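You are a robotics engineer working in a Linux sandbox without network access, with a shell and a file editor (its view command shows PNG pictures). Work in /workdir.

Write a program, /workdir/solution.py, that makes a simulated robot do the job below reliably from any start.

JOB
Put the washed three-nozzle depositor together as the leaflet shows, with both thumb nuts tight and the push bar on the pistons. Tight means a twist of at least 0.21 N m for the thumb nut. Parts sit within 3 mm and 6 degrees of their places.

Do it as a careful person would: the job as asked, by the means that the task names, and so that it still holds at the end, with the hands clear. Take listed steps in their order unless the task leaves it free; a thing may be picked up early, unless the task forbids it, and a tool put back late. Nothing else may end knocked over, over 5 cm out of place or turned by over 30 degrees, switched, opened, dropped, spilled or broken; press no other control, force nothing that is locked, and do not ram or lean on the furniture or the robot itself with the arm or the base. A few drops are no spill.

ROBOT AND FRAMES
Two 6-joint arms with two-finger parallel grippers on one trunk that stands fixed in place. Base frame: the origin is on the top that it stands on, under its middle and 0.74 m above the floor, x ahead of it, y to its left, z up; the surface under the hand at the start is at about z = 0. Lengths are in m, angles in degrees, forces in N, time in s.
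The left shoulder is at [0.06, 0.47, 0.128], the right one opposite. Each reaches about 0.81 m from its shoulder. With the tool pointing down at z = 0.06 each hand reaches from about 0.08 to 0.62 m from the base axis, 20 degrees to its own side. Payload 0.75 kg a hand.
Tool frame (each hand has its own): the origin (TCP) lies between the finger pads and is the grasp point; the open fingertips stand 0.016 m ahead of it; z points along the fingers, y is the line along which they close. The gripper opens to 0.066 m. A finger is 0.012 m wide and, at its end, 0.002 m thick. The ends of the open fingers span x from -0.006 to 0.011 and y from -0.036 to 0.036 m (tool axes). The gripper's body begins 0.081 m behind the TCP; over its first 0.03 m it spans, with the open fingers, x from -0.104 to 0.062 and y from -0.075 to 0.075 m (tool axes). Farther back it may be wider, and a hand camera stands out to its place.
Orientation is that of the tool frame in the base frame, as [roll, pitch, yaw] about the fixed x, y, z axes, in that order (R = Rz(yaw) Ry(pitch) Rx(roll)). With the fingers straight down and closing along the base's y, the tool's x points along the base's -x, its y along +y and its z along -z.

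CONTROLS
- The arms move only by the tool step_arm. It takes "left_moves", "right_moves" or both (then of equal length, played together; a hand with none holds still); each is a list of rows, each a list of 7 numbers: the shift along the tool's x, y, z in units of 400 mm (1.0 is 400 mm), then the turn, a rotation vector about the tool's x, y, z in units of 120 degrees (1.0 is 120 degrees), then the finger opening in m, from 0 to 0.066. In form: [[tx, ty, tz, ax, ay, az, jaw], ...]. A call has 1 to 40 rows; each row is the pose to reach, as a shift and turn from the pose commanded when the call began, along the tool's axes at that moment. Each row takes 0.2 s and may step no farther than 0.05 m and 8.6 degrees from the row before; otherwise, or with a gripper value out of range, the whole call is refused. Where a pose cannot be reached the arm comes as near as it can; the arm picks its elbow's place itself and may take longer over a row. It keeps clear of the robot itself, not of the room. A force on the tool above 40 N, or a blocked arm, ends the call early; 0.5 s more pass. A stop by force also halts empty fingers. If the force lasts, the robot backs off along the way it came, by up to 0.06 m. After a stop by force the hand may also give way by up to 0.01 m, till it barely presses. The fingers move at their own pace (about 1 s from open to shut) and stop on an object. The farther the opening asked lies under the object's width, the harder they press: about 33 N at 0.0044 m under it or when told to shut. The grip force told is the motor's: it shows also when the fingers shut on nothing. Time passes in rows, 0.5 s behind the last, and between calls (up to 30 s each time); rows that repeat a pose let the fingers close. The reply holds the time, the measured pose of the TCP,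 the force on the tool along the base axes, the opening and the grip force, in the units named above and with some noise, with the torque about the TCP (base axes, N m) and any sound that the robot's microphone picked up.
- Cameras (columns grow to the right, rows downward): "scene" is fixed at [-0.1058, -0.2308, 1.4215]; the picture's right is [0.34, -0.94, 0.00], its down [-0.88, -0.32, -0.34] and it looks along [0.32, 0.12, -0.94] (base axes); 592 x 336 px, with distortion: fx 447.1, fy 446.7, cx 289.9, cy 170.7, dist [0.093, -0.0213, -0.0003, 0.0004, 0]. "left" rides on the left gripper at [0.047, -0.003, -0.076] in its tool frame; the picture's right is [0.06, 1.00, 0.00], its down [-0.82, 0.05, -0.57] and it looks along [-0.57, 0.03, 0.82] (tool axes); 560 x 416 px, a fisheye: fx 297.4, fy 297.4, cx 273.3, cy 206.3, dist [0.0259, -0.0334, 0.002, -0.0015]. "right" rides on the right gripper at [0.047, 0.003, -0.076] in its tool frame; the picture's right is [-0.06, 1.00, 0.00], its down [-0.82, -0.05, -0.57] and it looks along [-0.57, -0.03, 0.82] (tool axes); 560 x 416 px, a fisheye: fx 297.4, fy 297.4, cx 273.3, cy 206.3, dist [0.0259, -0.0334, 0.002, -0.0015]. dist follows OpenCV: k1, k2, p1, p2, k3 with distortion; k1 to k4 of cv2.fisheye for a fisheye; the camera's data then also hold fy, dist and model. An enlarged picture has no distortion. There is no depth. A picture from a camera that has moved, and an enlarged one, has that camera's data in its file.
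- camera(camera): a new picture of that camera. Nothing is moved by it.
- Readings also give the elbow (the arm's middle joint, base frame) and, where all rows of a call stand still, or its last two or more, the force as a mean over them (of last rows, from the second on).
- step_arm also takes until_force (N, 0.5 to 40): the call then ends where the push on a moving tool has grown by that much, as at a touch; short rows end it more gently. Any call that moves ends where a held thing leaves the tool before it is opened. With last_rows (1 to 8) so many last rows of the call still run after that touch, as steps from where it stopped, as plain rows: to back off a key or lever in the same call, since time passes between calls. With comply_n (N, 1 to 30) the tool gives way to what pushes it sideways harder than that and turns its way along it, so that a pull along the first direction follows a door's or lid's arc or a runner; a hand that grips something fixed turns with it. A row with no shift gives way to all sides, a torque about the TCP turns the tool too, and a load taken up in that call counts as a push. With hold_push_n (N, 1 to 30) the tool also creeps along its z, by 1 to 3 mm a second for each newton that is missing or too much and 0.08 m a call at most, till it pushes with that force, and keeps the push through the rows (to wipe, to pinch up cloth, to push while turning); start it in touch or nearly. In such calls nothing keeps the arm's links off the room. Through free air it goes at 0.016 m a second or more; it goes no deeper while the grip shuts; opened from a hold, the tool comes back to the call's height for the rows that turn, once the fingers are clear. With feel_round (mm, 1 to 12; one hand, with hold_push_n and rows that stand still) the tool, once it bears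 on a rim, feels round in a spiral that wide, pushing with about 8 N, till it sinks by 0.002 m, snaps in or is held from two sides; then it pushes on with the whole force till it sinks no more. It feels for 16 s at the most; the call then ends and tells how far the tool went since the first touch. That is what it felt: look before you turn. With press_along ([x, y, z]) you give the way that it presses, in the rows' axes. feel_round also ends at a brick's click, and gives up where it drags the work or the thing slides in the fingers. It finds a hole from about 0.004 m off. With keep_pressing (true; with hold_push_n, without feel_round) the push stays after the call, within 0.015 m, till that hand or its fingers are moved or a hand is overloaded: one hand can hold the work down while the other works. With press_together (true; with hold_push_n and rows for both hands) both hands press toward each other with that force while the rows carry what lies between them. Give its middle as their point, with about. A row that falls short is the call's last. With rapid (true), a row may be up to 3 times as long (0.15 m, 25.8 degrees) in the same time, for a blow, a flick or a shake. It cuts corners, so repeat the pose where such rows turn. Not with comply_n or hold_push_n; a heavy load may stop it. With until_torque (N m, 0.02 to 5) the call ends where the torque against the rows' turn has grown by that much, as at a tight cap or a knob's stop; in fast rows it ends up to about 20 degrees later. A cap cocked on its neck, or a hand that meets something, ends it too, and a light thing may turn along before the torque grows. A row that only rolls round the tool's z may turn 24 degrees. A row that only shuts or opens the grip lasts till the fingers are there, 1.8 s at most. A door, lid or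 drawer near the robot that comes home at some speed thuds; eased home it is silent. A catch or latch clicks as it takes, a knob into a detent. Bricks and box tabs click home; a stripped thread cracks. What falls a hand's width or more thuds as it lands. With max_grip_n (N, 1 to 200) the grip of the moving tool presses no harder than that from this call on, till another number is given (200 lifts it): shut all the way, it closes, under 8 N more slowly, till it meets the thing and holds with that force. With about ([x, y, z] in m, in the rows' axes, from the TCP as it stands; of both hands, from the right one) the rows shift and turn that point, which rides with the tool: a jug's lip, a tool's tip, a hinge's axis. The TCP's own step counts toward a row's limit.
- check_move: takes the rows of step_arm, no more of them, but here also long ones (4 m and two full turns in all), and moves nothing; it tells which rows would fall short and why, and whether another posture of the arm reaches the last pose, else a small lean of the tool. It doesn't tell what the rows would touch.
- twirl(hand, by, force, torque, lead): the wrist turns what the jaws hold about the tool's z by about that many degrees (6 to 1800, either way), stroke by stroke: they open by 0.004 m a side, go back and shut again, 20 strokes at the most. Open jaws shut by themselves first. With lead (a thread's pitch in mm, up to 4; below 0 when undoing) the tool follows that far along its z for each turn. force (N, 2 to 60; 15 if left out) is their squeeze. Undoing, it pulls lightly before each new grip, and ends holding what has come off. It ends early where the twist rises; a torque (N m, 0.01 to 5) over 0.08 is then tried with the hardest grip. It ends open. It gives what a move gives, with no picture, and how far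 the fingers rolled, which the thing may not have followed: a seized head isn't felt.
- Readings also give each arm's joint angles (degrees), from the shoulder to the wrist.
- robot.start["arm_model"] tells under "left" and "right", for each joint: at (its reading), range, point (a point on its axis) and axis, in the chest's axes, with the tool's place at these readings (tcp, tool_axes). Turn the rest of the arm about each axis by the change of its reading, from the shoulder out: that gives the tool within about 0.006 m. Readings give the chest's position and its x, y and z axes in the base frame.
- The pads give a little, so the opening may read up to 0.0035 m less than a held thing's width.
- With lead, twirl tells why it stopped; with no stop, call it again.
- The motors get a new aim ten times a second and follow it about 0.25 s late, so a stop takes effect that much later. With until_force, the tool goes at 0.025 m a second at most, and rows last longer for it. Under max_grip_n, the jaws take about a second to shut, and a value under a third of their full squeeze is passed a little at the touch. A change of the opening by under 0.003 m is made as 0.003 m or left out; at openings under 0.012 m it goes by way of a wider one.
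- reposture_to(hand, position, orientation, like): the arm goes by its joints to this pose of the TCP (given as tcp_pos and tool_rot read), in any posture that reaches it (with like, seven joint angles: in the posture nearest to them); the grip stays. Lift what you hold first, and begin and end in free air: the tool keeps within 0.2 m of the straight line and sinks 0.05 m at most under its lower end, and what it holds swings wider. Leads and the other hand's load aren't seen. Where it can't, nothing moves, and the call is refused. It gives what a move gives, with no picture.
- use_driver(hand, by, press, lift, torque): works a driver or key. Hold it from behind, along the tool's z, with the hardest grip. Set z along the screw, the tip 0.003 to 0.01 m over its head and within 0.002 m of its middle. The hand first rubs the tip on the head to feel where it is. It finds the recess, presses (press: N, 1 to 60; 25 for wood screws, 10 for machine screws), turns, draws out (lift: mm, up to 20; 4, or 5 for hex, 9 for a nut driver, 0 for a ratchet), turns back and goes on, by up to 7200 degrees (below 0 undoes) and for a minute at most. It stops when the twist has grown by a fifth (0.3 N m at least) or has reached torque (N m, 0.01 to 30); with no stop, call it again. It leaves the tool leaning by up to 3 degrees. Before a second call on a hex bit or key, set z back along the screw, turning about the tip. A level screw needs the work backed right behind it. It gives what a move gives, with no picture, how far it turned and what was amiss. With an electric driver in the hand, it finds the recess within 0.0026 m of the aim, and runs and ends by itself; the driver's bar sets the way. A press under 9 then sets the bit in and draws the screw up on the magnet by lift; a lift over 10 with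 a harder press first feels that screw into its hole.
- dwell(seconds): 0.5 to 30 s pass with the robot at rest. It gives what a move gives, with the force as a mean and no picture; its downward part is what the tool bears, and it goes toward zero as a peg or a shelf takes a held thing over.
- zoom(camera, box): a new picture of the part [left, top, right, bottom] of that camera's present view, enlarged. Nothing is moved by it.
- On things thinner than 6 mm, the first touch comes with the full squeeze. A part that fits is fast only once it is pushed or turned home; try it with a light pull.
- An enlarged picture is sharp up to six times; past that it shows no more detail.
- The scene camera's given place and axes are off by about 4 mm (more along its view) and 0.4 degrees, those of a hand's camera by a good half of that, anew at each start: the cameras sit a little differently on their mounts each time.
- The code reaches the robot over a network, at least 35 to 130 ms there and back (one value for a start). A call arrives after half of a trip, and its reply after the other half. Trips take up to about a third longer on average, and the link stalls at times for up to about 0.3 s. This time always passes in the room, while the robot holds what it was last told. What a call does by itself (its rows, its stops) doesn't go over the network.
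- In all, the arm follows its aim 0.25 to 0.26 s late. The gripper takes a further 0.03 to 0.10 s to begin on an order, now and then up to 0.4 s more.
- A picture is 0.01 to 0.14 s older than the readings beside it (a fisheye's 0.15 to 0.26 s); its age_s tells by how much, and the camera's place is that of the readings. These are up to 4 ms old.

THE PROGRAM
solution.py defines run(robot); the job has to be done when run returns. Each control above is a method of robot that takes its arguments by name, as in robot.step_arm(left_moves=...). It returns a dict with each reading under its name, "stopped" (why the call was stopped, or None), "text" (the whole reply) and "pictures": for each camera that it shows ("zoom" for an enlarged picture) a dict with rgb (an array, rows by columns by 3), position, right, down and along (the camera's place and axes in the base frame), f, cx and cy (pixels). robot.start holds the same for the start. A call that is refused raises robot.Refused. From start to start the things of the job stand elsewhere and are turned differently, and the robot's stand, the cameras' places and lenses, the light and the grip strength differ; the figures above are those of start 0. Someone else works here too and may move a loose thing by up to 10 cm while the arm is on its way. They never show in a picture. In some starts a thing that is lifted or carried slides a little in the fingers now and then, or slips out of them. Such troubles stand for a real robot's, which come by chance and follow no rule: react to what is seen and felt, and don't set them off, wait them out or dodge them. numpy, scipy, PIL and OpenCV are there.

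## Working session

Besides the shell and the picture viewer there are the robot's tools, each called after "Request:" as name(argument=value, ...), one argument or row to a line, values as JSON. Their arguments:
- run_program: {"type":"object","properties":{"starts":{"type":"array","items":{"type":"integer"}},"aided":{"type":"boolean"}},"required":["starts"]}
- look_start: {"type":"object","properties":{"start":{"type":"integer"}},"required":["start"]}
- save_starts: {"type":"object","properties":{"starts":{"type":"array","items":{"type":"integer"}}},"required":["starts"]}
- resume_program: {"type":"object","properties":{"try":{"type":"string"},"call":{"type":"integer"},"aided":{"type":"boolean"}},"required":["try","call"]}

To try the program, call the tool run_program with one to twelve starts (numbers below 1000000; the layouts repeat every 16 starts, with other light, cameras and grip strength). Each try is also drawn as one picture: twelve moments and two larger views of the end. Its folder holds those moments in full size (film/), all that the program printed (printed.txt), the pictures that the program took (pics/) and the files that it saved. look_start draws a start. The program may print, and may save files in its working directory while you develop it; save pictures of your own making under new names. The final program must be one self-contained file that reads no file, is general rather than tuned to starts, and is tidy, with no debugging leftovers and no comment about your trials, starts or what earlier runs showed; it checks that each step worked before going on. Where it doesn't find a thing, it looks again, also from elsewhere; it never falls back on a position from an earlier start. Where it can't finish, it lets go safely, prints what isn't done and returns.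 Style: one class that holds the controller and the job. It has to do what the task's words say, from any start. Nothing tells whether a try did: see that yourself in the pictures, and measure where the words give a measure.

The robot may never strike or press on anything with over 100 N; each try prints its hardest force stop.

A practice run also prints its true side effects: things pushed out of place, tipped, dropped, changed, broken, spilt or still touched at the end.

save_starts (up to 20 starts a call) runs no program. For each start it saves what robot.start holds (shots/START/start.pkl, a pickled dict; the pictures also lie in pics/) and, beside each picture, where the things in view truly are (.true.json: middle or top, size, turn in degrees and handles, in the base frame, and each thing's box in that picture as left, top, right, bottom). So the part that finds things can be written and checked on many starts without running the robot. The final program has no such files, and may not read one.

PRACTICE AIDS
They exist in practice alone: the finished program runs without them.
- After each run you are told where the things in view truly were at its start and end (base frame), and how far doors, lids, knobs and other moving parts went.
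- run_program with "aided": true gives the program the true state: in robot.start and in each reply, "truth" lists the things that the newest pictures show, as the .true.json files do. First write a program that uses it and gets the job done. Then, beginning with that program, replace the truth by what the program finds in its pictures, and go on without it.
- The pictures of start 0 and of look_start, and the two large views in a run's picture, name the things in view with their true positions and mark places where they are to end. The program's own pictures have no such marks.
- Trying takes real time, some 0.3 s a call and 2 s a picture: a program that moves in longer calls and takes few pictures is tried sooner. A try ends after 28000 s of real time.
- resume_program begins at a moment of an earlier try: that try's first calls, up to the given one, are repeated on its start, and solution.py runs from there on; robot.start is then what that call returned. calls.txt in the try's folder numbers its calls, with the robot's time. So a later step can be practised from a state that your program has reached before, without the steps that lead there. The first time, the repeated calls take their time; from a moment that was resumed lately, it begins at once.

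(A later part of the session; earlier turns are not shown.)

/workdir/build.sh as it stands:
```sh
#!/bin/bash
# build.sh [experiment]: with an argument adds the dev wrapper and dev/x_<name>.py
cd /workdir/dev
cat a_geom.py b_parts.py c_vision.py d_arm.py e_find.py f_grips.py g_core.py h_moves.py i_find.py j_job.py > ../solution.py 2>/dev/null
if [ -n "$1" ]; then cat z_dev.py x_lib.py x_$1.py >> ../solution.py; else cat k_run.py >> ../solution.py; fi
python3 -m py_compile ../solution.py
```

```bash
cd /workdir && cat dev/e_find.py dev/d_arm.py; cat dev/off.py
```

```text
# ---------------------------------------------------------------- searching several views for a shape

WOOD, BLUISH, SCARLET, PINK, BLACK, DUSKY, GREY = 1 << np.arange(7, dtype=np.uint8)
CELL = 3
PLAIN = BLACK | DUSKY | GREY | PINK

# For each shape: how many there are, its colours, the tilts that it rests at, the heights in mm that it stands at
# on the table, on a drainer and on the frame, and the least share of its edges and of its colours that must show.
Kind = collections.namedtuple("Kind", "count colours tilts levels support fill")
KINDS = {LEFT_DRAINER: Kind(1, BLUISH, (0,), (0, 0, 0), 0.3, 0.45),
         RIGHT_DRAINER: Kind(1, BLUISH, (0,), (0, 0, 0), 0.3, 0.45),
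         LEAFLET: Kind(1, PLAIN | SCARLET, (0,), (0, 0, 0), 0.27, 0.45),
         FRAME: Kind(1, DUSKY | GREY, (0,), (0, 0, 0), 0.27, 0.45),
         PLATE: Kind(1, SCARLET, (0,), (0, 20, 142), 0.35, 0.45),
         BAR: Kind(1, BLACK | DUSKY, (0,), (0, 20, 190), 0.35, 0.45),
         BARREL: Kind(3, PLAIN | SCARLET, (0, 90), (0, BOARD_TOP, DECK), 0.31, 0.3),
         PISTON: Kind(3, PLAIN, (0, 95.5), (0, BOARD_TOP, 76), 0.3, 0.45),
         NOZZLE: Kind(3, PLAIN, (0, 72), (0, 18, 32), 0.42, 0.3),
         NUT: Kind(2, BLACK | DUSKY, (0, 38), (0, BOARD_TOP, 157.5), 0.38, 0.5)}
DRAINERS = LEFT_DRAINER, RIGHT_DRAINER
FURNITURE = DRAINERS + (LEAFLET, FRAME)
PARTS = PLATE, BAR, BARREL, NOZZLE, NUT, PISTON


def colours_of(view):
    """A colour class for each cell of a view, judged against the wood of the table, which is the warmest plain thing."""
    r, g, b = np.log(view.rgb[CELL // 2::CELL, CELL // 2::CELL] + 6).transpose(2, 0, 1)
    warmth, redness = r - b, r + b - 2 * g
    plain = (redness < np.median(redness) + 0.15) & (g > np.median(g) - 0.4)
    wood = plain & (warmth > np.percentile(warmth[plain], 90) - 0.15)
    warmth, redness, light = (layer - np.median(layer[wood]) for layer in (warmth, redness, g))
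    blue = np.median(np.r_[warmth[warmth < -0.7], -0.95])
    return np.select([warmth < blue + 0.15, redness > 0.55, light < np.where(warmth > -0.1, -1.3, -0.7), warmth > -0.14, light < -0.25, redness > 0.13],
                     [BLUISH, SCARLET, BLACK, WOOD, DUSKY, PINK], GREY).astype(np.uint8)


def grown(mask, cells=1):
    return cv2.dilate(mask.astype(np.uint8), np.ones((2 * cells + 1,) * 2, np.uint8)) > 0


def sight_of(view, camera, surroundings):
    """A view with its camera's pose, the colours that each cell may show as it is, and where a thing could hide."""
    colours = colours_of(view)
    ways = rays(view, camera, np.indices(colours.shape)[::-1].transpose(1, 2, 0) * CELL + CELL // 2)
    floor = camera[:3, 3] + ways * camera[2, 3] / np.maximum(-ways[..., 2:], 0.05)
    beyond = ((floor[..., :2] < WORK_LOW) | (floor[..., :2] > WORK_HIGH)).any(axis=-1)
    beyond = grown(beyond | blocked(camera[:3, 3], floor.reshape(-1, 3), surroundings).reshape(colours.shape), 3)
    return Record(view=view, camera=camera, bodies=list(surroundings), colours=colours, ways=ways, floor=floor,
                  explained=np.where(beyond, np.uint8(255), WOOD), screened=beyond)


def explain(sight, T, form):
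    """Note in a sight that a thing stands at T."""
    def covered(solids):
        return blocked(sight.camera[:3, 3], sight.floor.reshape(-1, 3), [(T, solids)]).reshape(sight.colours.shape)

    sight.bodies.append((T, form.solids))
    inside = covered(form.solids)
    if form in DRAINERS:
        sight.explained[grown(inside)] |= BLUISH
        sight.explained[grown(inside) & grown(~inside)] |= GREY | DUSKY
        sight.screened |= covered([part for part in form.solids if part.corners[:, 2].max() > 0.02])
    else:
        sight.explained[grown(covered([solid(part.corners / MM) for part in form.solids]))] = 255
        sight.screened |= inside


def evidence_in(sight, form):
    """For each cell: 1 where a colour of the shape is unexplained, -1 where the background shows, else 0."""
    palette = KINDS[form].colours
    fresh = sight.colours & palette & ~sight.explained > 0
    bare = (sight.colours & (WOOD | BLUISH) & ~palette > 0) & ~sight.screened
    return np.pad(fresh.astype(np.float32) - bare, 1)


def isolated(evidence):
    """Evidence for a small thing, which counts the less the more there is round it."""
    return np.where(evidence > 0, 1 - cv2.GaussianBlur(evidence.clip(0), (0, 0), 6), 0.6 * evidence)


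@functools.lru_cache
def skin_of(form):
    """Points spread evenly over a shape's surface, and their normals, each as long as its share of the area."""
    points, normals = [], []
    hulls = [ConvexHull(part.corners) for part in form.solids]
    share = sum(hull.area for hull in hulls) / (800 if form in FURNITURE else 240)
    for part, hull in zip(form.solids, hulls):
        a, b, c = hull.points[hull.simplices].transpose(1, 0, 2)
        k = np.searchsorted(np.cumsum(np.linalg.norm(np.cross(b - a, c - a), axis=1) / 2), np.arange(share / 2, hull.area, share))
        s, t = (np.arange(len(k))[:, None] * (0.7549, 0.5698) % 1).T[..., None]
        at = a[k] + np.sqrt(s) * ((b - a)[k] + t * (c - b)[k])
        solid_there = (np.linalg.norm(at[:, None, :2] - part.holes[:, :2], axis=2) > part.holes[:, 2]).all(axis=1)
        points.append(at[solid_there])
        normals.append(hull.equations[k[solid_there], :3] * share)
    return np.vstack(points).astype(np.float32), np.vstack(normals).astype(np.float32)


def coverage(sight, evidence, form, T):
    """For poses T: the sum of the evidence within the shape's outline, in pixels."""
    (points, normals), view, total = skin_of(form), sight.view, np.zeros(len(T))
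    local = (inverse(sight.camera) @ T).astype(np.float32)
    reach = np.linalg.norm(points, axis=1).max() * 1.6
    near = (np.abs(local[:, :2, 3] + local[:, 2:3, 3] * (view.centre - view.size / 2) / view.f)
            < local[:, 2:3, 3] * view.size / 2 / view.f + reach).all(axis=1)
    local = local[near]
    x, y, z = (local[:, :3, :3].reshape(-1, 3) @ points.T + local[:, :3, 3].reshape(-1, 1)).reshape(-1, 3, len(points)).transpose(1, 0, 2)
    scale = np.float32(view.f) / np.maximum(z, 0.03)
    u, v = (np.clip(slope * scale / CELL + np.float32((centre + 0.5) / CELL + 1), 0, len(evidence) - 1).astype(np.int32)
            for slope, centre in zip((x, y), view.centre))
    facing = np.einsum("nij,ni->nj", local[:, :3, :3], local[:, :3, 3]) @ normals.T + (points * normals).sum(axis=1)
    total[near] = (evidence.ravel().take(v * len(evidence) + u) * np.abs(facing) * scale * scale * scale).sum(axis=1) / view.f / 2
    return total


def lowest(form, R):
    return (R[..., 2, :] @ form.corners.T).min(axis=-1)


def set_down(form, T, free, things):
    """The poses T, but for those that are free, each brought to rest on what stands under it."""
    under = np.zeros(len(T), int)
    for place, support in things:
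        if support in DRAINERS + (FRAME,):
            over = T[:, :3, 3] * (1, 1, 0) + Z * (DECK - 4 if support is FRAME else 4) * MM
            under[gaps(over, place, support, 0.01) < 0.007] = 1 + (support is FRAME)
    level = np.where(T[:, 2, 2] > 0.999, np.take(KINDS[form].levels, under), np.take((0, BOARD_TOP, DECK), under)) * MM
    T[~free, 2, 3] = (level - lowest(form, T[:, :3, :3]))[~free]
    return T


def borne(form, T, things):
    """Whether a shape at T has the table or a thing close enough to rest on."""
    corners = apply(T, form.corners)
    return min([corners[:, 2].min()] + [gaps(corners, *thing, 0.02).min() for thing in things]) < 0.012


def seeds_for(form, sights, evidences, rng, count=5000):
    """Poses that put the shape behind unexplained cells, and which of them are free to tilt, not resting flat."""
    cells = [np.argwhere(evidence[1:-1, 1:-1] > 0) for evidence in evidences]
    ways = np.vstack([sight.ways[tuple(at.T)] for sight, at in zip(sights, cells)])
    eyes = np.repeat([sight.camera[:3, 3] for sight in sights], [len(at) for at in cells], axis=0)
    k = rng.integers(len(ways), size=count)
    tilts, levels = KINDS[form].tilts, KINDS[form].levels
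    free = rng.random(count) < 0.5 * (form not in FURNITURE)
    tilt = np.where(free, np.arccos(rng.uniform(-1, 1, count)), rng.choice(tilts, count) * DEG)
    R = about(Z, rng.uniform(0, 2 * np.pi, count)) @ about(Y, tilt) @ about(Z, free * rng.uniform(0, 2 * np.pi, count))
    level = np.where(tilt > 0, free * rng.exponential(10, count), rng.choice(levels, count)) * MM - lowest(form, R)
    offset = np.einsum("nij,nj->ni", R, rng.choice(skin_of(form)[0], count))
    hit = eyes[k] + ways[k] * ((level + offset[:, 2] - eyes[k, 2]) / np.minimum(ways[k, 2], -0.05))[:, None]
    return poses(hit - offset, R), free


def distinct(form, T, scores, count, apart):
    """The best few of the poses T, such that some point of the shape lies that far apart in any two."""
    marks = T[:, None, :3, 3] + np.array([Z * 0, Z * form.height] + [X * 0.1] * (not form.round)) @ np.swapaxes(T[:, :3, :3], 1, 2)
    chosen, scores = [], scores.copy()
    while len(chosen) < count and scores.max() > 0:
        chosen.append(scores.argmax())
        scores[np.linalg.norm(marks - marks[chosen[-1]], axis=2).max(axis=1) < apart] = 0
    return chosen


def colour_search(form, sights, things, rng):
    """The few poses in which a shape explains the most of what is unexplained in the sights."""
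    evidences = [evidence_in(sight, form) for sight in sights]
    if max(evidence.max() for evidence in evidences) <= 0:
        return []
    weighed = [isolated(evidence) for evidence in evidences] if form in (NOZZLE, NUT, PISTON) else evidences
    middle = Z * form.height / 2
    size = np.linalg.norm(form.corners - middle, axis=1).max()

    def score(T):
        areas = [sum(coverage(*each, form, T[first:first + 600]) for each in zip(sights, weighed)) for first in range(0, len(T), 600)]
        return np.concatenate(areas) * (T[:, 2, 3] + lowest(form, T[:, :3, :3]) > -3 * MM)

    def best_of_both_kinds(count, apart):
        return [k for kind in (False, True) for k in distinct(form, T, scores * (free == kind), count, apart * size)]

    T, free = seeds_for(form, sights, evidences, rng)
    scores = score(set_down(form, T, free, things))
    keep = best_of_both_kinds(20, 0.5)
    T, free, scores = T[keep], free[keep], scores[keep]
    for scale in np.geomspace(0.25 * size, 0.02 * size, 12) if keep else ():
        steps = rng.normal(size=(len(T), 30, 6)) * np.where(free[:, None], 1, (1, 1, 0, 0, 0, 1))[:, None] * scale
        steps *= np.linspace(0, 1.5, 30)[:, None] * np.r_[np.ones(3), np.full(3, 1.5 / size)]
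        R = Rotation.from_rotvec(steps[..., 3:].reshape(-1, 3)).as_matrix().reshape(len(T), -1, 3, 3) @ T[:, None, :3, :3]
        tries = poses((T[:, :3, 3] + T[:, :3, :3] @ middle)[:, None] + steps[..., :3] - R @ middle, R).reshape(-1, 4, 4)
        scores = score(set_down(form, tries, np.repeat(free, 30), things)).reshape(len(T), -1)
        T, scores = tries[30 * np.arange(len(T)) + scores.argmax(axis=1)], scores.max(axis=1)
    found = []
    for k in best_of_both_kinds(8 if form in DRAINERS else 5, 0.5 if form is BARREL else 0.25) if keep else ():
        net, telling, whole = np.array([[coverage(sight, each, form, T[k:k + 1])[0] for each in (evidence, np.abs(evidence), np.pad(1 + 0 * evidence[1:-1, 1:-1], 1))]
                                        for sight, evidence in zip(sights, evidences)]).T
        found.append(Record(form=form, pose=T[k], free=free[k], area=scores[k], fill=net.sum() / (1 + (0.7 * telling + 0.3 * whole).sum()),
                            sights=[sights[i] for i in np.argsort(-net) if net[i] > 0.1 * net.max()]))
    return found


def search(form, sights, things, rng):
    """Where a shape may stand, likeliest first: found by its colours, then fitted and judged by its edges."""
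    found = []
    for each in colour_search(form, sights, things, rng):
        slack = spread_of(12, 3) if form in DRAINERS else spread_of(3, 10) if each.free else spread_of((3, 3, 0.5), (0.2, 0.2, 4))
        to_origin = carried(apply(each.pose, Z * form.height / 2), each.pose[:3, 3])
        groups = [[sight] for sight in each.sights[:4]] if form in DRAINERS else [each.sights[:5]]
        own = [sight for sight in groups[0] if sight.view.arm is groups[0][0].view.arm]
        if form in PARTS and 1 < len(own) < len(groups[0]):
            groups.append(own)
        fits = [(fit(group, each.pose, to_origin @ slack @ to_origin.T, form, rng), group) for group in groups]
        needed = KINDS[form].support + 0.5 * max(KINDS[form].fill - each.fill, 0)
        fits = [(result, group) for result, group in fits if result and result.support > needed]
        if fits and len(each.sights) > 1 and borne(form, each.pose, things):
            each.fit, each.sights = max(fits, key=lambda pair: pair[0].count * (pair[0].support - 0.3))
            each.merit = each.fit.support + 0.2 * each.fill - (0.04 if form.round else 0.12) * each.free
            each.merit -= 0.3 * (form is NOZZLE and each.pose[2, 2] < 0.95)
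            if form is LEAFLET:
                each.merit *= each.area ** 2
            if form in DRAINERS:
                each.merit = sum(result.count * (result.support - 0.35) for result, _ in fits) / 500
            found.append(each)
    return sorted(found, key=lambda each: -each.merit)


# ---------------------------------------------------------------- the arms
# Joints: waist, shoulder, elbow, forearm roll, wrist pitch, wrist roll. These functions take arrays of any shape.

UPPER_ARM, FOREARM, WRIST_TO_TOOL, KINK = 0.3059, 0.30, 0.20, 11.31 * DEG
LOWEST = np.array([-150, -95, 23, -168, 12, -170]) * DEG
HIGHEST = np.array([150, 66, 150, 168, 121, 170]) * DEG
TOOL_AXES = np.array([[0.0, 0, 1], [0, 1, 0], [-1, 0, 0]])
DOWN = np.diag([-1.0, 1, -1])
NO_MOVE = np.array([0.04, 0.08, 0.08, 0.1, 0.1, 0.15]) * DEG


def about(axis, angles):
    angles = np.asarray(angles, float)[..., None, None]
    cross = np.cross(np.eye(3), axis)
    return np.eye(3) + np.sin(angles) * cross + (1 - np.cos(angles)) * (cross @ cross)


def poses(p, R):
    T = np.zeros(np.broadcast_shapes(np.shape(p)[:-1], R.shape[:-2]) + (4, 4))
    T[..., :3, :3], T[..., :3, 3], T[..., 3, 3] = R, p, 1
    return T


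def linkage(shoulder, q):
    """The tool's pose, the elbow, the wrist and the joints' axes."""
    waist = about(Z, q[..., 0])
    elbow = shoulder + (waist @ about(Y, q[..., 1] + KINK))[..., 2] * UPPER_ARM
    forearm = waist @ about(Y, q[..., 1] + q[..., 2] - np.pi / 2) @ about(X, q[..., 3])
    wrist = elbow + forearm[..., 0] * FOREARM
    R = forearm @ about(Y, q[..., 4]) @ about(X, q[..., 5]) @ TOOL_AXES
    axes = np.stack([waist[..., 2], waist[..., 1], waist[..., 1], forearm[..., 0], forearm[..., 1], R[..., 2]], axis=-2)
    return Record(tool=poses(wrist + R[..., 2] * WRIST_TO_TOOL, R), elbow=elbow, wrist=wrist, axes=axes)


def joints_for(shoulder, T):
    """The joints that put the tool at T; beyond its reach the arm comes out straight, which is past its limits."""
    x, y, z = np.moveaxis(T[..., :3, 3] - T[..., :3, 2] * WRIST_TO_TOOL - shoulder, -1, 0)
    bend = np.arccos(np.clip((x * x + y * y + z * z - UPPER_ARM ** 2 - FOREARM ** 2) / (2 * UPPER_ARM * FOREARM), -1, 1))
    waist, elbow = np.arctan2(y, x), bend + KINK
    lean = np.arctan2(np.hypot(x, y), z) - np.arctan2(FOREARM * np.sin(bend), UPPER_ARM + FOREARM * np.cos(bend)) - KINK
    M = about(Y, np.pi / 2 - lean - elbow) @ about(Z, -waist) @ T[..., :3, :3] @ TOOL_AXES.T
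    return np.stack([waist, lean, elbow, np.arctan2(M[..., 1, 0], -M[..., 2, 0]), np.arccos(M[..., 0, 0].clip(-1, 1)),
                     np.arctan2(M[..., 0, 1], M[..., 0, 2])], axis=-1)


def gravity_torques(shoulder, arm):
    """What the arm's weight puts on each joint, in N m."""
    hand = arm.tool[..., :3, 3] - 0.1 * arm.tool[..., :3, 2] - 0.02 * arm.tool[..., :3, 0]
    upper, fore = 0.7 * arm.elbow + 0.3 * shoulder, 0.4 * arm.elbow + 0.6 * arm.wrist
    at_wrist = 0.9 * (hand - arm.wrist)
    at_elbow = 0.9 * (hand - arm.elbow) + 0.75 * (fore - arm.elbow)
    at_shoulder = 0.9 * (hand - shoulder) + 0.75 * (fore - shoulder) + 0.8 * (upper - shoulder)
    moments = np.stack([at_shoulder, at_shoulder, at_elbow, at_wrist, at_wrist, at_wrist], axis=-2)
    return (np.cross(moments, -9.8 * Z) * arm.axes).sum(axis=-1)


def friction_lag(shoulder, q):
    """How far each joint stays behind its command."""
    load = abs(gravity_torques(shoulder, linkage(shoulder, q))[1])
    return np.array([0.1, 0.42 + 0.08 * load, 0.42, 0.18, 0.24, 0.16]) * DEG


def strain(q):
    """A cost for postures near the joints' limits, infinite beyond them, and for a stretched arm, which is unsteady."""
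    room = np.minimum(q - LOWEST, HIGHEST - q)
    cost = ((1 - room / (np.array([10, 10, 22, 50, 16, 20]) * DEG)).clip(0) ** 2).sum(axis=-1)
    cost = cost + ((60 * DEG - q[..., 2]).clip(0) / (18 * DEG)) ** 2
    return np.where(room.min(axis=-1) < 0, np.inf, cost + 0.1 * q[..., 3] ** 2 + 0.02 * q[..., 5] ** 2)


def body_balls(shoulder, q, balls):
    """The balls of a hand, given in its tool's axes, and of its forearm, placed in the world."""
    arm = linkage(shoulder, q)
    centres = balls[:, :3] @ np.swapaxes(arm.tool[..., :3, :3], -1, -2) + arm.tool[..., None, :3, 3]
    along = np.linspace(0.15, 1, 6)[:, None]
    forearm = arm.wrist[..., None, :] * (1 - along) + arm.elbow[..., None, :] * along
    return np.concatenate([centres, forearm], axis=-2), np.vstack([balls[:, 3:], np.tile([0.035, 0.015], (6, 1))])


def gaps(points, T, form, within):
    """Distances from points to a shape, good where they are less than within (one number, or one for each point)."""
    local = T[:3, :3].T @ points.reshape(-1, 3).T - (T[:3, 3] @ T[:3, :3])[:, None]
    distance = np.broadcast_to(within, points.shape[:-1]).flatten()
    near = np.flatnonzero(outside_of(local, form.corners) < distance)
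    local = local[:, near]
    for part in form.solids if len(near) else ():
        close = outside_of(local, part.corners) < distance[near]
        to_part = (part.planes[:, :3] @ local[:, close] + part.planes[:, 3:]).max(axis=0, initial=-1)
        distance[near[close]] = np.minimum(distance[near[close]], to_part)
    return distance.reshape(points.shape[:-1])


def outside_of(columns, corners):
    """How far points, given as columns, lie outside the box round the corners."""
    low, high = corners.min(axis=0)[:, None], corners.max(axis=0)[:, None]
    return (np.abs(columns - (low + high) / 2) - (high - low) / 2).max(axis=0)


def rows_needed(shoulder, a, b, shift, rotation):
    """Into how many steps the way between two postures must be cut to keep each under a shift and a rotation."""
    tools = linkage(shoulder, np.linspace(a, b, 5)).tool
    steps = np.array([step_between(A, B) for A, B in zip(tools, tools[1:])])
    return 1 + int(4 * max(np.linalg.norm(steps[:, :3], axis=1).max() / shift, np.linalg.norm(steps[:, 3:], axis=1).max() / rotation))


def rows_between(shoulder, a, b):
    return list(np.linspace(a, b, 1 + rows_needed(shoulder, a, b, 0.048, 8.4 * DEG))[1:])


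def eased(a, b, shoulder):
    """Postures from a to b that slow down toward the end, where the arm would else cut the corner."""
    count = rows_needed(shoulder, a, b, 0.04, 7.6 * DEG)
    steps = np.r_[0.5, np.ones(count - 1), 0.4, 0.1]
    return [a + (b - a) * share for share in np.cumsum(steps) / steps.sum()]
# exec this: the built solution as a library, with helpers for saved runs
import os,pickle,glob,sys,json
os.chdir('/tmp'); exec(open('/workdir/solution.py').read())
BYNAME={f.name:f for f in SHAPES.values()}
def run_dir(r): return glob.glob(f'/workdir/runs/{r}*')[0]
def recs(r):
    f=open(run_dir(r)+'/rec.pkl','rb'); out=[]
    try:
        while 1: out.append(pickle.load(f))
    except EOFError: return out
def shot(r,n):
    d=pickle.load(open(f'{run_dir(r)}/v/{n:04d}.pkl','rb')); d['rgb']=cv2.imdecode(d['jpg'],1)[...,::-1].copy()
    d['items']=[(T,BYNAME.get(n) or hand_shape(round(d['opening']/MM))) for T,n in d['items']]; d['view']=view_of(d); return d
def shots(r): return sorted(int(f[-8:-4]) for f in glob.glob(run_dir(r)+'/v/*.pkl'))
def job_at(d,st=0):
    s=DepositorJob(Record(start=pickle.load(open(f'/workdir/shots/{st}/start.pkl','rb'))))
    for T,f in d['items']:
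        if f.name!='hand': s.new_thing(f,T,spread_of(1,1))
    s.frame=of(s,FRAME)[0]; arm=getattr(s,d['hand']); arm.errors=d['errors']; arm.q=d['q']; arm.camera.pose=d['mount']; return s,arm
def sheet(ims,cols=3,size=420,name='s'):
    ims=[cv2.resize(np.ascontiguousarray(im[...,::-1]),(size,size),interpolation=cv2.INTER_AREA) for im in ims]; ims+=[0*ims[0]]*(-len(ims)%cols)
    cv2.imwrite(f'/workdir/pics/{name}.png',np.vstack([np.hstack(ims[i:i+cols]) for i in range(0,len(ims),cols)]))
def overlay(d,items,color=(0,255,0),im=None,cam=None):
    im=d['rgb'].copy() if im is None else im; cam=d['cam'] if cam is None else cam; bodies=[(T,f.solids) for T,f in items]
    for T,f in items:
        for x,y in project(d['view'],cam,apply(T,f.edges[visible_edges(d['view'],cam,T,f.edges,bodies,pitch=6,most=500),:3]))[0]: cv2.circle(im,(int(x*16),int(y*16)),14,color,-1,cv2.LINE_AA,4)
    return im
def job_from(r,pk):
    s=Dev.__new__(Dev); s.shot=None; s.seen_truth={}; s.say=print; s.take=lambda r:None; s.robot=Record(start=None,truth=None); s.load(f'{run_dir(r)}/{pk}.pkl'); return s
def views_of(s,r,ns):
    out=[]
    for n in ns:
        d=shot(r,n); v=d['view']; v.arm=getattr(s,d['hand']); v.q=d['q']; v.opening=d['opening']; v.raw=d['rgb']; v.n=n; v.truth=d['truth']; out.append(v)
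    return out
PAL={WOOD:(220,190,140),BLUISH:(60,120,230),SCARLET:(230,0,0),PINK:(255,150,200),BLACK:(0,0,0),DUSKY:(90,90,90),GREY:(220,220,220)}
def colour_im(g):
    c=np.zeros(g.colours.shape+(3,),np.uint8)
    for k,v in PAL.items(): c[g.colours==k]=v
    c[(g.colours&g.explained>0)&(g.colours!=WOOD)]=(120,200,120)
    return cv2.resize(c,g.view.raw.shape[1::-1],interpolation=cv2.INTER_NEAREST)
def fresh(s):
    s.mishaps=[]; s.tried=[]
    for x in s.seats: x.safe=.55*x.entry
    return s
def show(p): print('cost %.2f'%p.cost,p.arm.name,'tilt %.0f'%(p.grip.tilt/DEG),'depth %.0f'%(TIP-p.grip.pinch[2]*1e3),'tool z',p.tool[:3,2],'x',p.tool[:3,0],'seat' if p.seat.on_frame else 'table')
```

```bash
cd /workdir && cat dev/b_parts.py; cat det.sh lg.sh sb.sh; grep -n "^def \|^class " dev/a_geom.py dev/c_vision.py
```

```text
# ---------------------------------------------------------------- the parts
# Each stands on its origin, with z up, as it does in the finished depositor.

SEATS = (-56.0, 0.0, 56.0)
STUDS = (-102.3, 102.3)
DECK, STUD_TOP, BOARD_TOP = 62.0, 171.0, 8.0


def frame_shape():
    holes = [(x, 0, 12.4) for x in SEATS]
    edges = [sweep(rounded_rectangle(116, 28.4, 3.6), bevelled(53, DECK, 0.6), creases=(2,))]
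    edges += [sweep(circle((x, 0), True, 24), [(-13.3, 53), (-13.3, DECK)], creases=(1,)) for x in SEATS]
    solids = [solid(slab(116, 28.4, 3.6, 53, DECK), holes)]
    for x in STUDS:
        leg = [(x + a, b * half, z) for a in (-5.9, 5.9) for b in (-1, 1) for half, z in ((50, 11), (26.5, 53))]
        edges += [sweep(rounded_rectangle(13.2, 70, 2, (x, 0)), bevelled(0, 11, 1), creases=(2,)), polyhedron(leg),
                  sweep(circle((x, 0)), [(4, DECK + 5), (4, STUD_TOP - 1.9), (3, STUD_TOP)], hidden=(0,))]
        solids += [solid(slab(13.2, 70, 2, 0, 11, (x, 0))), solid(leg), solid(cone(4, DECK, 4, STUD_TOP, (x, 0))),
                   solid(cone(7.5, DECK, 7.5, DECK + 5, (x, 0)))]
    return shape("frame", edges, solids)


def plate_shape():
    holes = [(x, 0, 16.2) for x in SEATS] + [(x, 0, 4.9) for x in STUDS]
    edges = [sweep(rounded_rectangle(116, 26, 7.7), bevelled(0, 8, 0.5), RED)]
    edges += [sweep(circle((x, 0), True, 24), bore(r, 0, 8, 1), RED, creases=(3,)) for x, _, r in holes]
    return shape("clamp plate", edges, [solid(slab(116, 26, 7.7, 0, 8), holes)])


def bar_shape():
    edges = [sweep(rounded_rectangle(82, 14, 10), bevelled(0, 14, 0.8), DARK)]
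    edges += [sweep(circle((x, 0), True, 24), bore(4.6, 0, 14, 1.5), DARK, creases=(3,)) for x in SEATS]
    return shape("push bar", edges, [solid(slab(82, 14, 10, 0, 14), [(x, 0, 4.6) for x in SEATS])])


def nozzle_shape():
    edges = [sweep(circle(), [(5.4, 0), (11.6, 30)], hidden=(1,)),
             sweep(circle(), [(15, 30), (15, 40), (13, 44)], creases=(2,)), painted(9, 44, 1, ANY, Z)]
    solids = [solid(cone(15, 30, 15, 40)), solid(cone(15, 40, 13, 44)), solid(cone(5.4, 0, 11.6, 30))]
    return shape("nozzle", edges, solids, round=True)


def barrel_shape():
    edges = [sweep(circle(), [(19.2, 0), (20, 0.8), (20, 79.2), (19.2, 80)]),
             painted(15.5, 0, 1, ANY, -Z), painted(15.5, 80, 1, ANY, Z)]
    for low, high in ((1.8, 6.8), (19.5, 20.5), (39.5, 40.5), (59.5, 60.5), (73.2, 78.2)):
        edges += [painted(20, low, -1, BAND), painted(20, high, 1, BAND)]
    return shape("barrel", edges, [solid(cone(20, 0, 20, 80), [(0, 0, 17)])], round=True)


def piston_shape():
    edges = [sweep(circle(), [(13, 0), (15, 2.5), (15, 15.2), (13.8, 16.2)]),
             painted(15, 8.3, -1, RED), painted(15, 9.9, 1, RED),
             sweep(circle(), [(4, 115), (4, 129.3), (1.5, 133)], hidden=(0,)),
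             sweep(circle(), [(7, 16.2), (7, 115)], hidden=(0,))]
    edges[-1][:, 3:6] *= 0.5  # The rod mirrors the table, so its edges count for less.
    solids = [solid(cone(15, 0, 15, 16)), solid(cone(7, 16, 7, 115)), solid(cone(4, 115, 3.5, 132))]
    return shape("piston", edges, solids, round=True)


def nut_shape():
    edges = [sweep(circle(), [(13.6, 4.7), (14.6, 5.7), (14.6, 16), (13.6, 17)], DARK, creases=(1, 2)),
             sweep(circle(), [(8, 0), (8, 5)], creases=(0,), hidden=(1,)), painted(4.2, 17, 1, DARK, Z), painted(4.2, 0, 1, ANY, -Z)]
    return shape("thumb nut", edges, [solid(cone(15, 5, 15, 17)), solid(cone(8, 0, 8, 5))], round=True, rough=0.45)


RACK = [(x, -12.0) for x in (-61.7, 0, 61.7)]


def left_drainer_shape():
    edges = [sweep(rounded_rectangle(100, 110, 12), bevelled(0, BOARD_TOP, 1), BLUE),
             sweep(rounded_rectangle(95, 21, 2, (0, -12)), bevelled(42, 48, 0.7))]
    solids = [solid(slab(100, 110, 12, 0, BOARD_TOP)), solid(slab(95, 21, 2, 42, 48, (0, -12)), [(x, y, 12.4) for x, y in RACK])]
    solids += [solid(box((x - 4, x + 4), (-33, 9), (BOARD_TOP, 42))) for x in (-91, 91)]
    solids += [solid(cone(3.5, BOARD_TOP, 3.5, 16, (x, -78))) for x in (-40, 40)]
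    for x in (-67, 0, 67):
        edges.append(sweep(circle((x, 68), False, 24), [(14.5, BOARD_TOP), (14.5, 13), (12.5, 16)], hidden=(0,), creases=(2,)))
        solids.append(solid(cone(14.5, BOARD_TOP, 14.5, 16, (x, 68))))
    return shape("barrel drainer", edges, solids)


def right_drainer_shape():
    edges = [sweep(rounded_rectangle(125, 110, 12), bevelled(0, BOARD_TOP, 1), BLUE)]
    solids = [solid(slab(125, 110, 12, 0, BOARD_TOP))]
    for x in (-70, 0, 70):
        edges.append(sweep(circle((x, 72), False, 24), [(19, BOARD_TOP), (19, 18)], hidden=(0,), creases=(1,)))
        solids.append(solid(cone(19, BOARD_TOP, 19, 18, (x, 72)), [(x, 72, 16)]))
    return shape("piston drainer", edges, solids)


def leaflet_shape():
    corners = [(x, y, z) for x in (-210, 210) for y, z in ((-93, 0), (59, 266), (61, 264), (-90, 0))]
    return shape("leaflet", [polyhedron(corners)], [solid(corners + box((-210, 210), (97,), (0,)))])


FRAME, PLATE, BAR = frame_shape(), plate_shape(), bar_shape()
NOZZLE, BARREL, PISTON, NUT = nozzle_shape(), barrel_shape(), piston_shape(), nut_shape()
LEFT_DRAINER, RIGHT_DRAINER, LEAFLET = left_drainer_shape(), right_drainer_shape(), leaflet_shape()

# The robot's own mast, which leans back, its arms' bases, the room that it keeps round them, and the corners of the free table top.
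MAST = shape("mast", [np.zeros((0, 17))], [solid(cone(57, 0, 57, 70)), solid(box((-35, 35), (-35, 35), (0,)) + box((-330, 20), (-35, 35), (800,)))])
BASES = shape("bases", [np.zeros((0, 17))], [solid(cone(r, 0, r, z, (60, y))) for y in (-470, 470) for r, z in ((106, 22), (70, 160))])
KEEP_OUT = shape("keep-out", [np.zeros((0, 17))], [solid(np.add(box((-105, 105), (-50, 50), (-50, 90)) + box((-50, 50), (-105, 105), (-50, 90)),
                                                                (60, y, 0))) for y in (-470, 470)])
WORK_LOW, WORK_HIGH = np.array([-0.05, -0.55]), np.array([0.72, 0.63])

# The hand, in the tool's axes. A finger's y is counted from its gripping plane.
TIP, PAD_MIDDLE, WIDE_OPEN = 16.0, 3.4, 66.0
FINGER = [box((-1.3, 8.3), (0, 2.2), (TIP,)) + box((-19, 18), (5, 25), (-33,)),
          box((-19, 18), (5, 25), (-33,)) + box((-24, 29), (6, 26), (-46, -58)) + box((-20, 20), (8, 42), (-81,))]
FINGER_OUTLINE = [((8.55, 2.23, TIP), (16.33, 21.51, -25), (1, 1, 1)), ((8.1, 0, TIP), (-1.3, 0, TIP), (0, -1, 1)),
                  ((-1.3, 0, TIP), (-23.6, 6.24, -45), (-1, -1, 0))]


@functools.lru_cache(maxsize=64)
def hand_shape(opening):
    """What a hand's camera sees of its own hand at an opening in mm."""
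    edges, solids = [], [solid(box((-22, 22), (-75, 75), (-115, -71)))]
    for side in (-1, 1):
        solids += [solid((np.array(piece) + Y * opening / 2) * (1, side, 1)) for piece in FINGER]
        a, b, out = np.array(FINGER_OUTLINE).transpose(1, 0, 2)
        a, b = (a + 0.1 * (b - a) + Y * opening / 2) * (1, side, 1), (b - 0.1 * (b - a) + Y * opening / 2) * (1, side, 1)
        out = out * (1, side, 1)
        edges.append(edge_rows(a, b, out, -out, out, DARK, OUTLINE, 1.0))
    return shape("hand", edges, solids)


@functools.lru_cache(maxsize=64)
def hand_balls(opening):
    """Balls that fill the hand at an opening in mm: rows of x, y, z, radius and the gap that each should keep."""
    balls = [(x, y, -93, 14) for x in (-8, 8) for y in (-63, -42, -21, 0, 21, 42, 63)]
    balls += [(x, y, z, 22) for x, z in ((-45, -115), (-80, -117), (-104, -123)) for y in (-6, 6)]
    balls += [(44, 0, -92, 18)] + [(0, 0, z, 35) for z in (-140, -170, -200)]
    for side, depth in itertools.product((-1, 1), (1.1, 4, 8, 13, 20, 28, 38, 49, 62, 74, 88)):
        low_x, high_x, low_y, high_y = (np.interp(depth, (0, 49, 62, 74, 88), bound) for bound in (
            (-1.3, -19, -24, -24, -20), (8.3, 18, 29, 29, 20), (0, 5, 6, 6, 8), (2.2, 25, 26, 26, 34)))
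        radius = min((high_y - low_y) / 2, 6)
        balls += [(x, side * (opening / 2 + y), TIP - depth, radius)
                  for x in np.linspace(low_x + radius, high_x - radius, 3) for y in {low_y + radius, high_y - radius}]
    balls = np.unique(np.round(balls, 3), axis=0)
    return np.column_stack([balls, np.interp(TIP - balls[:, 2], (0, 30, 100, 200), (1.5, 2.5, 5, 12))]) * MM
#!/bin/bash
cd /workdir; ./build.sh survey; (python3 dev/det.py $1 16 17 18 19 20 21 22 23 > /tmp/d1.txt &  python3 dev/det.py $1 24 25 26 27 28 29 30 31 > /tmp/d2.txt; wait); cat /tmp/d1.txt /tmp/d2.txt | grep -v time | head -${N:-45}; grep -h time /tmp/d1.txt | tr '\n' ' '
#!/bin/bash
# lg.sh RUN from to [v]: short log between two call numbers
awk -v a=${2:-0} -v b=${3:-99999} '{ if (match($0,/\[[0-9]+[] ]/)) n=substr($0,RSTART+1,RLENGTH-2)+0; if ($1=="view") n=$2+0; if (n>=a && n<=b) print }' /workdir/runs/$1*/log.txt | ( [ -n "$4" ] && cat || grep -v '^  view' ) | sed 's/true \[/T[/; s/  */ /g; s/ r[0-9]* c[0-9]*\]/]/; s/; the commanded pose is now the measured one//' | grep -v "^ \['" | cut -c1-${W:-260}
#!/bin/bash
# sb.sh RUN [n]: each setback with the last PICK before and the view after it
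W=400 /workdir/lg.sh $1 0 99999 v | awk '/PICK/{p=$0} /^ view/{if (w) print substr($0,1,170)} {w=0} /SETBACK/{ if ($0 !~ /missing|out of reach/) {print substr(p,1,125); print substr($0,1,90); w=1} }' | sed 's/SETBACK Setback//' | head -${2:-30}
dev/a_geom.py:15:class Record:
dev/a_geom.py:20:class Setback(Exception):
dev/a_geom.py:26:def unit(v):
dev/a_geom.py:31:def turn(vector):
dev/a_geom.py:35:def turn_vector(R):
dev/a_geom.py:39:def pose(p=(0, 0, 0), R=np.eye(3)):
dev/a_geom.py:45:def inverse(T):
dev/a_geom.py:49:def apply(T, points):
dev/a_geom.py:53:def shifted(T, offset):
dev/a_geom.py:57:def nudged(T, step):
dev/a_geom.py:62:def step_between(A, B):
dev/a_geom.py:67:def carried(a, b):
dev/a_geom.py:74:def swing(a, b):
dev/a_geom.py:82:def angle(a, b):
dev/a_geom.py:86:def flat_pose(x, y, yaw, z=0.0):
dev/a_geom.py:90:def yaw_of(T):
dev/a_geom.py:104:def edge_rows(a, b, n1, n2, out, ink, shows, spacing=2.5):
dev/a_geom.py:112:def rounded_rectangle(half_x, half_y, radius, centre=(0, 0)):
dev/a_geom.py:119:def circle(centre=(0, 0), hole=False, sides=48):
dev/a_geom.py:125:def sweep(outline, profile, ink=ANY, creases=(), hidden=(), spacing=2.5):
dev/a_geom.py:147:def painted(radius, z, out, ink, facing=None):
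dev/a_geom.py:157:def polyhedron(corners, ink=ANY, shows=OUTLINE, spacing=2.5):
dev/a_geom.py:167:def solid(corners, holes=()):
dev/a_geom.py:176:def box(xs, ys, zs):
dev/a_geom.py:180:def cone(r0, z0, r1, z1, centre=(0, 0), sides=16):
dev/a_geom.py:185:def slab(half_x, half_y, radius, z0, z1, centre=(0, 0)):
dev/a_geom.py:190:def shape(name, edges, solids, round=False, rough=0.12):
dev/a_geom.py:195:def bevelled(z0, z1, bevel):
dev/a_geom.py:199:def bore(radius, z0, z1, chamfer):
dev/c_vision.py:7:def view_of(picture):
dev/c_vision.py:15:def project(view, camera, points):
dev/c_vision.py:20:def rays(view, camera, pixels):
dev/c_vision.py:25:def blocked(eye, points, bodies):
dev/c_vision.py:51:def visible_edges(view, camera, T, edges, bodies, pitch=5.0, most=420):
dev/c_vision.py:68:def edge_normals(view, camera, T, rows):
dev/c_vision.py:78:def direction_fields(view, blur):
dev/c_vision.py:94:def edge_agreement(view, pixels, normal, ink, blur):
dev/c_vision.py:105:def edge_profiles(view, at, normal, ink, reach):
dev/c_vision.py:122:def pixel_rates(view, camera, origin, points):
dev/c_vision.py:130:def root_of(covariance):
dev/c_vision.py:135:def searched(shown, T, root, rng):
dev/c_vision.py:158:def edge_misses(view, camera, rows, T, rough, reach, sigma):
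dev/c_vision.py:169:def fit(sights, guess, covariance, form, rng):
dev/c_vision.py:192:def camera_pose(picture):
dev/c_vision.py:197:def zoom_box(lens, middle, half):
```

```bash
cd /workdir && time SEED=3 ./det.sh
```

```text
27 barrel drainer BAD e[19 27 -6] tilt 7/0 flat sup 0.71 fill 0.89 area 329136 n1 merit 0.86 [357. 336.  18.]
16 time 16 17 time 18 18 time 19 19 time 19 20 time 16 21 time 16 22 time 17 23 time 17 
real	2m41.376s
user	5m15.920s
sys	0m0.504s
```

```bash
cd /workdir && for r in runs/03[12]_start*; do echo "$(basename $r): $(grep -o 'SETBACK.*' $r/log.txt | sed 's/SETBACK Setback//; s/^[(: ]*//' | cut -c1-48 | uniq -c | awk '{$1=$1};1' | tr '\n' ';' | cut -c1-260)"; done; cat dev/z_dev.py
```

```text
031_start36: 1 'a stud is out of reach');
031_start40: 
031_start41: 1 'the clamp plate slipped in the hand');1 'the piston slipped in the hand');
031_start45: 
032_start32: 1 "the piston isn't held as it was taken");
032_start33: 1 'the thumb nut is no longer where it was');7 'a thumb nut is out of reach');
032_start34: 
032_start35: 1 'the piston slipped in the hand');7 'a piston is missing');
032_start37: 8 'the fingers missed the barrel');
032_start38: 
032_start39: 1 'the clamp plate slipped in the hand');
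032_start42: 1 "the thumb nut won't go into its place");2 'the piston is no longer where it was');
032_start43: 1 "the thumb nut isn't held as it was taken");1 "the piston isn't held as it was taken");6 'a piston is missing');
032_start44: 2 'the piston is no longer where it was');1 "the frame doesn't show where it was");
032_start46: 
032_start47: 1 "the frame isn't where it was put");1 'the thumb nut is no longer where it was');7 'a thumb nut is missing');


# ================================================================ development only
import pickle, os, time, traceback
def one_thread():
    import ctypes
    cv2.setNumThreads(1)
        for n in ('openblas_set_num_threads','openblas_set_num_threads64_','scipy_openblas_set_num_threads64_','scipy_openblas_set_num_threads'):
            try: getattr(ctypes.CDLL(l),n)(1)
            except Exception: pass
try: one_thread()
except Exception: pass
np.set_printoptions(suppress=True, linewidth=200, precision=2)
SHAPES={'depositor frame':FRAME,'depositor nozzle':NOZZLE,'depositor barrel':BARREL,'depositor piston':PISTON,'clamp plate':PLATE,'push bar':BAR,'thumb nut':NUT,'barrel drainer':LEFT_DRAINER,'piston drainer':RIGHT_DRAINER,'depositor leaflet':LEAFLET}
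GRIPID={id(g):(n,k) for n in GRIPS for k,g in enumerate(GRIPS[n])}
def true_pose(t):
    R=turn(Z*t['yaw']*DEG)@turn(X*t['tilt']*DEG); return pose(np.array(t['centre'])-R[:,2]*t['size'][2]/2,R)
LOG=open('log.txt','w'); REC=open('rec.pkl','wb')
def log(*a,**k): print(*a,file=LOG,flush=True)
class Spy:
    def __init__(s,r): s.r=r; s.start=r.start; s.Refused=r.Refused; s.n=0; s.last=r.start; s.truth=r.start.get('truth'); s.clock=0
    def __getattr__(s,name):
        def call(**k):
            s.n+=1; out=getattr(s.r,name)(**k); s.last=out; s.clock=out.get('clock',s.clock)
            if out.get('pictures'): s.picture=list(out['pictures'].values())[0]; s.truth=out.get('truth')
            if out.get('stopped') or 'sound' in out['text'] or 'short' in out['text'] or name=='twirl':
                log(f'  [{s.n}] {name}:',' | '.join(l for l in out['text'].split('\n') if not l.startswith(('left_','right_','chest','left joints','right joints','clock','truth')))[:600])
            return out
        return call
class Dev(DepositorJob):
    def __init__(s,robot):
        s.shot=None; s.t0=time.time(); s.cpu0=time.process_time(); os.makedirs('v',exist_ok=True)
        if 'scene' in (robot.start.get('pictures') or {}): super().__init__(Spy(robot))
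        else: s.robot=Spy(robot)
    def say(s,*a): log(f'[{s.robot.n} t{s.robot.clock:.0f} r{time.time()-s.t0:.0f} c{time.process_time()-s.cpu0:.0f}]',*a,flush=True)
    def flush(s):
        if s.shot is None: return
        n,arm,v,p,items,cam,notes=s.shot; s.shot=None
        im=p['rgb'].copy(); bodies=[(T,f.solids) for T,f in items]
        for T,f in items:
            at=project(v,cam,apply(T,f.edges[visible_edges(v,cam,T,f.edges,bodies,pitch=6,most=500),:3]))[0]
            for x,y in at: cv2.circle(im,(int(x*16),int(y*16)),12,(0,255,0),-1,cv2.LINE_AA,4)
        cv2.imwrite(f'v/{n:04d}.jpg',im[...,::-1],[1,85])
        pickle.dump(dict({k:x for k,x in p.items() if k!='rgb'},n=n,hand=arm,items=[(T,f.name) for T,f in items],cam=cam,truth=s.robot.truth,**s.extra,jpg=cv2.imencode('.jpg',p['rgb'][...,::-1],[1,96])[1]),open(f'v/{n:04d}.pkl','wb'))
        log(f'  view {n} {arm} f{v.f:.0f}',' '.join(notes),flush=True)
    def note_view(s,arm,text=None):
        n,a,v,p,_,_,notes=s.shot
        s.shot=(n,a,v,p,[(s.where(t),t.form) for t in s.things+[arm.hand]],s.where(arm.camera),notes+([text] if text else []))
        s.extra=dict(q=arm.q,errors=arm.errors.copy(),opening=arm.opening,tool=s.where(arm),mount=arm.camera.pose,held=arm.held and arm.held.form.name)
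    def view(s,arm,*a,**k):
        s.flush(); v=super().view(arm,*a,**k); s.shot=(s.robot.n,arm.name,v,s.robot.picture,None,None,[]); s.note_view(arm); return v
    def take(s,reply): s.flush(); return super().take(reply)
    def send(s,arm,moves,**o):
        r=super().send(arm,moves,**o); l=s.robot.last
        pickle.dump(dict(n=s.robot.n,arm=arm.name,aim=arm.aim,q=arm.q,F=arm.force,M=l[arm.name+'_ft_torque'],stopped=r,o=o),REC); REC.flush()
        if 'hold_push_n' in o: log('  ',l['text'].split('clock')[0][:400],[x for x in l['text'].split('\n') if not x.startswith(('left','right','chest','clock','truth'))])
        return r
    def measure(s,view,arm,thing,*a,**k):
        rel=lambda: inverse(s.where(arm.camera))@s.where(thing)
        before=rel(); r=super().measure(view,arm,thing,*a,**k); after=rel()
        if r is not None and s.shot and s.shot[2] is view:
            rot=angle(before[:3,2],after[:3,2]) if thing.form.round else np.linalg.norm(step_between(before,after)[3:])
            s.note_view(arm,f'{thing.form.name[:8]}:{r:.2f}({np.linalg.norm(after[:3,3]-before[:3,3])*1e3:.1f},{rot/DEG:.1f})')
        return r
    def versus(s,thing):
        T=s.where(thing); c=T[:3,3]+T[:3,2]*thing.form.height/2
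        ts=[t for t in s.robot.truth or [] if t['name'] in SHAPES and SHAPES[t['name']].name==thing.form.name]
        if not ts: return ''
        t=min(ts,key=lambda t:np.linalg.norm(c-t['centre'])); return f"{thing.form.name} est {c*1e3} tilt {angle(T[:3,2],Z)/DEG:.1f} yaw {yaw_of(T)/DEG:.1f} true {t['centre']} tilt {t['tilt']} yaw {t['yaw']}"
    def save(s,name='state.pkl'):
        s.flush(); d={k:v for k,v in s.__dict__.items() if k not in('robot','shot','t0','cpu0','extra')}
        P=pickle.Pickler(open(name,'wb')); P.persistent_id=lambda o: 'Record' if o is Record else GRIPID[id(o)] if id(o) in GRIPID else o.name if isinstance(o,Record) and hasattr(o,'edges') and (o.name=='hand' or o in SHAPES.values()) else None; P.dump(d); s.say('saved',name)
    def load(s,name):
        U=type('U',(pickle.Unpickler,),{'find_class':lambda u,m,n:Record if n in('SimpleNamespace','Record') else pickle.Unpickler.find_class(u,m,n)})(open(name,'rb')); U.persistent_load=lambda n:Record if n=='Record' else GRIPS[n[0]][n[1]] if isinstance(n,tuple) else {f.name:f for f in list(SHAPES.values())+[hand_shape(66)]}[n]; s.__dict__.update(U.load()); s.take(s.robot.start)
    def survey(s,near=None):
        s.say('SURVEY',None if near is None else near*1e3); s.seen_truth={}
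        super().survey(near); s.say('surveyed; missing',[f.name for f in KINDS if s.missing(f)])
    def overview(s,arm):
        v=super().overview(arm); s.seen_truth.update({(t['name'],tuple(np.round(t['centre'],2))):t for t in s.robot.truth or []}); return v
    def adopt(s,c):
        super().adopt(c); form=c.form; t=s.things[-1]; T=s.where(t); m=apply(T,Z*form.height/2)
        ts=[x for x in s.seen_truth.values() if SHAPES.get(x['name']) is form]; x=min(ts,key=lambda x:np.linalg.norm(m-x['centre']),default=None)
        log('  found %s %s tilt %.0f sup %.2f fill %.2f'%(form.name,np.round(m*1e3).astype(int),angle(T[:3,2],Z)/DEG,c.fit.support,c.fill),x and '| off %.0f tilt %.0f'%(np.linalg.norm(m-x['centre'])*1e3,x['tilt']))
    def line(s,arm,goal,*a,**k):
        r=super().line(arm,goal,*a,**k); p=getattr(s,'tracing',None)
        if p: LOG.write('(%.1f %.1f %.1f|%d) '%(*(inverse(s.place(p.seat))@s.where(p.thing))[:3,3]*1e3,arm.force[2]))
        return r
    def lower(s,p):
        s.tracing=p
        try: super().lower(p)
        finally: s.tracing=None
        s.say('lowered %.1f'%(s.height(p)*1e3),'elbow %.0f'%(p.arm.q[2]/DEG))
    def pick(s,p):
        s.say('PICK',p.thing.form.name,p.arm.name,'tilt %.0f'%(p.grip.tilt/DEG),'z %.0f'%(apply(p.grip.tool,p.grip.pinch)[2]*1e3),'cost %.2f'%getattr(p,'cost',0),'from',p.stance[:3,3]*1e3,'%.0f'%(angle(p.stance[:3,2],Z)/DEG),'to',s.place(p.seat)[:3,3]*1e3,'' if p.seat.on_frame else 'TABLE %.0f'%(yaw_of(p.seat.pose)/DEG))
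        r=super().pick(p); s.say('picked',r,p.arm.opening); return r
    def check_seat(s,seat,t,arm=None):
        try: return super().check_seat(seat,t,arm)
        finally: s.say('SEAT',seat.thing is t,s.versus(t))
    def recover(s):
        try: super().recover()
        except Exception as e: s.say('SETBACK in recover',repr(e)); raise
    def slide_frame(s,p): super().slide_frame(p); s.say(s.versus(s.frame),'awk',s.awkwardness(s.where(s.frame)[None]))
    def stroke(s,arm,seat,first,by,force,**o):
        r=super().stroke(arm,seat,first,by,force,**o); s.say('stroke',arm.name,'%.0f of %.0f gap %.1f twist %.2f w %.1f'%((arm.q[5]-first)/DEG,by/DEG,seat.thing.pose[2,3]*1e3-150,arm.twist,arm.opening*1e3),s.versus(seat.thing).split('true')[-1]); return r
    def steady_twist(s,arm): a=arm.twist; r=super().steady_twist(arm); LOG.write('tw %.0f %.2f %.2f; '%(arm.q[5]/DEG,a,r)); return r
    def persist(s,step):
        def logged():
            try: step()
            except Exception as e: s.say('SETBACK',repr(e)); s.save(f'sb{s.robot.n}.pkl'); raise
        r=super().persist(logged); s.stepno=getattr(s,'stepno',0)+1; s.save(f'step{s.stepno}.pkl'); return r
def aim(s,arm,x,y,z=0.3,yaw=0,pitch=0):
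    T=pose((x,y,z),turn(Z*yaw*DEG)@turn(-Y*pitch*DEG)@DOWN); s.travel(arm,s.joints(arm,T))
def of(s,form): return [t for t in s.things if t.form.name==form.name]
```

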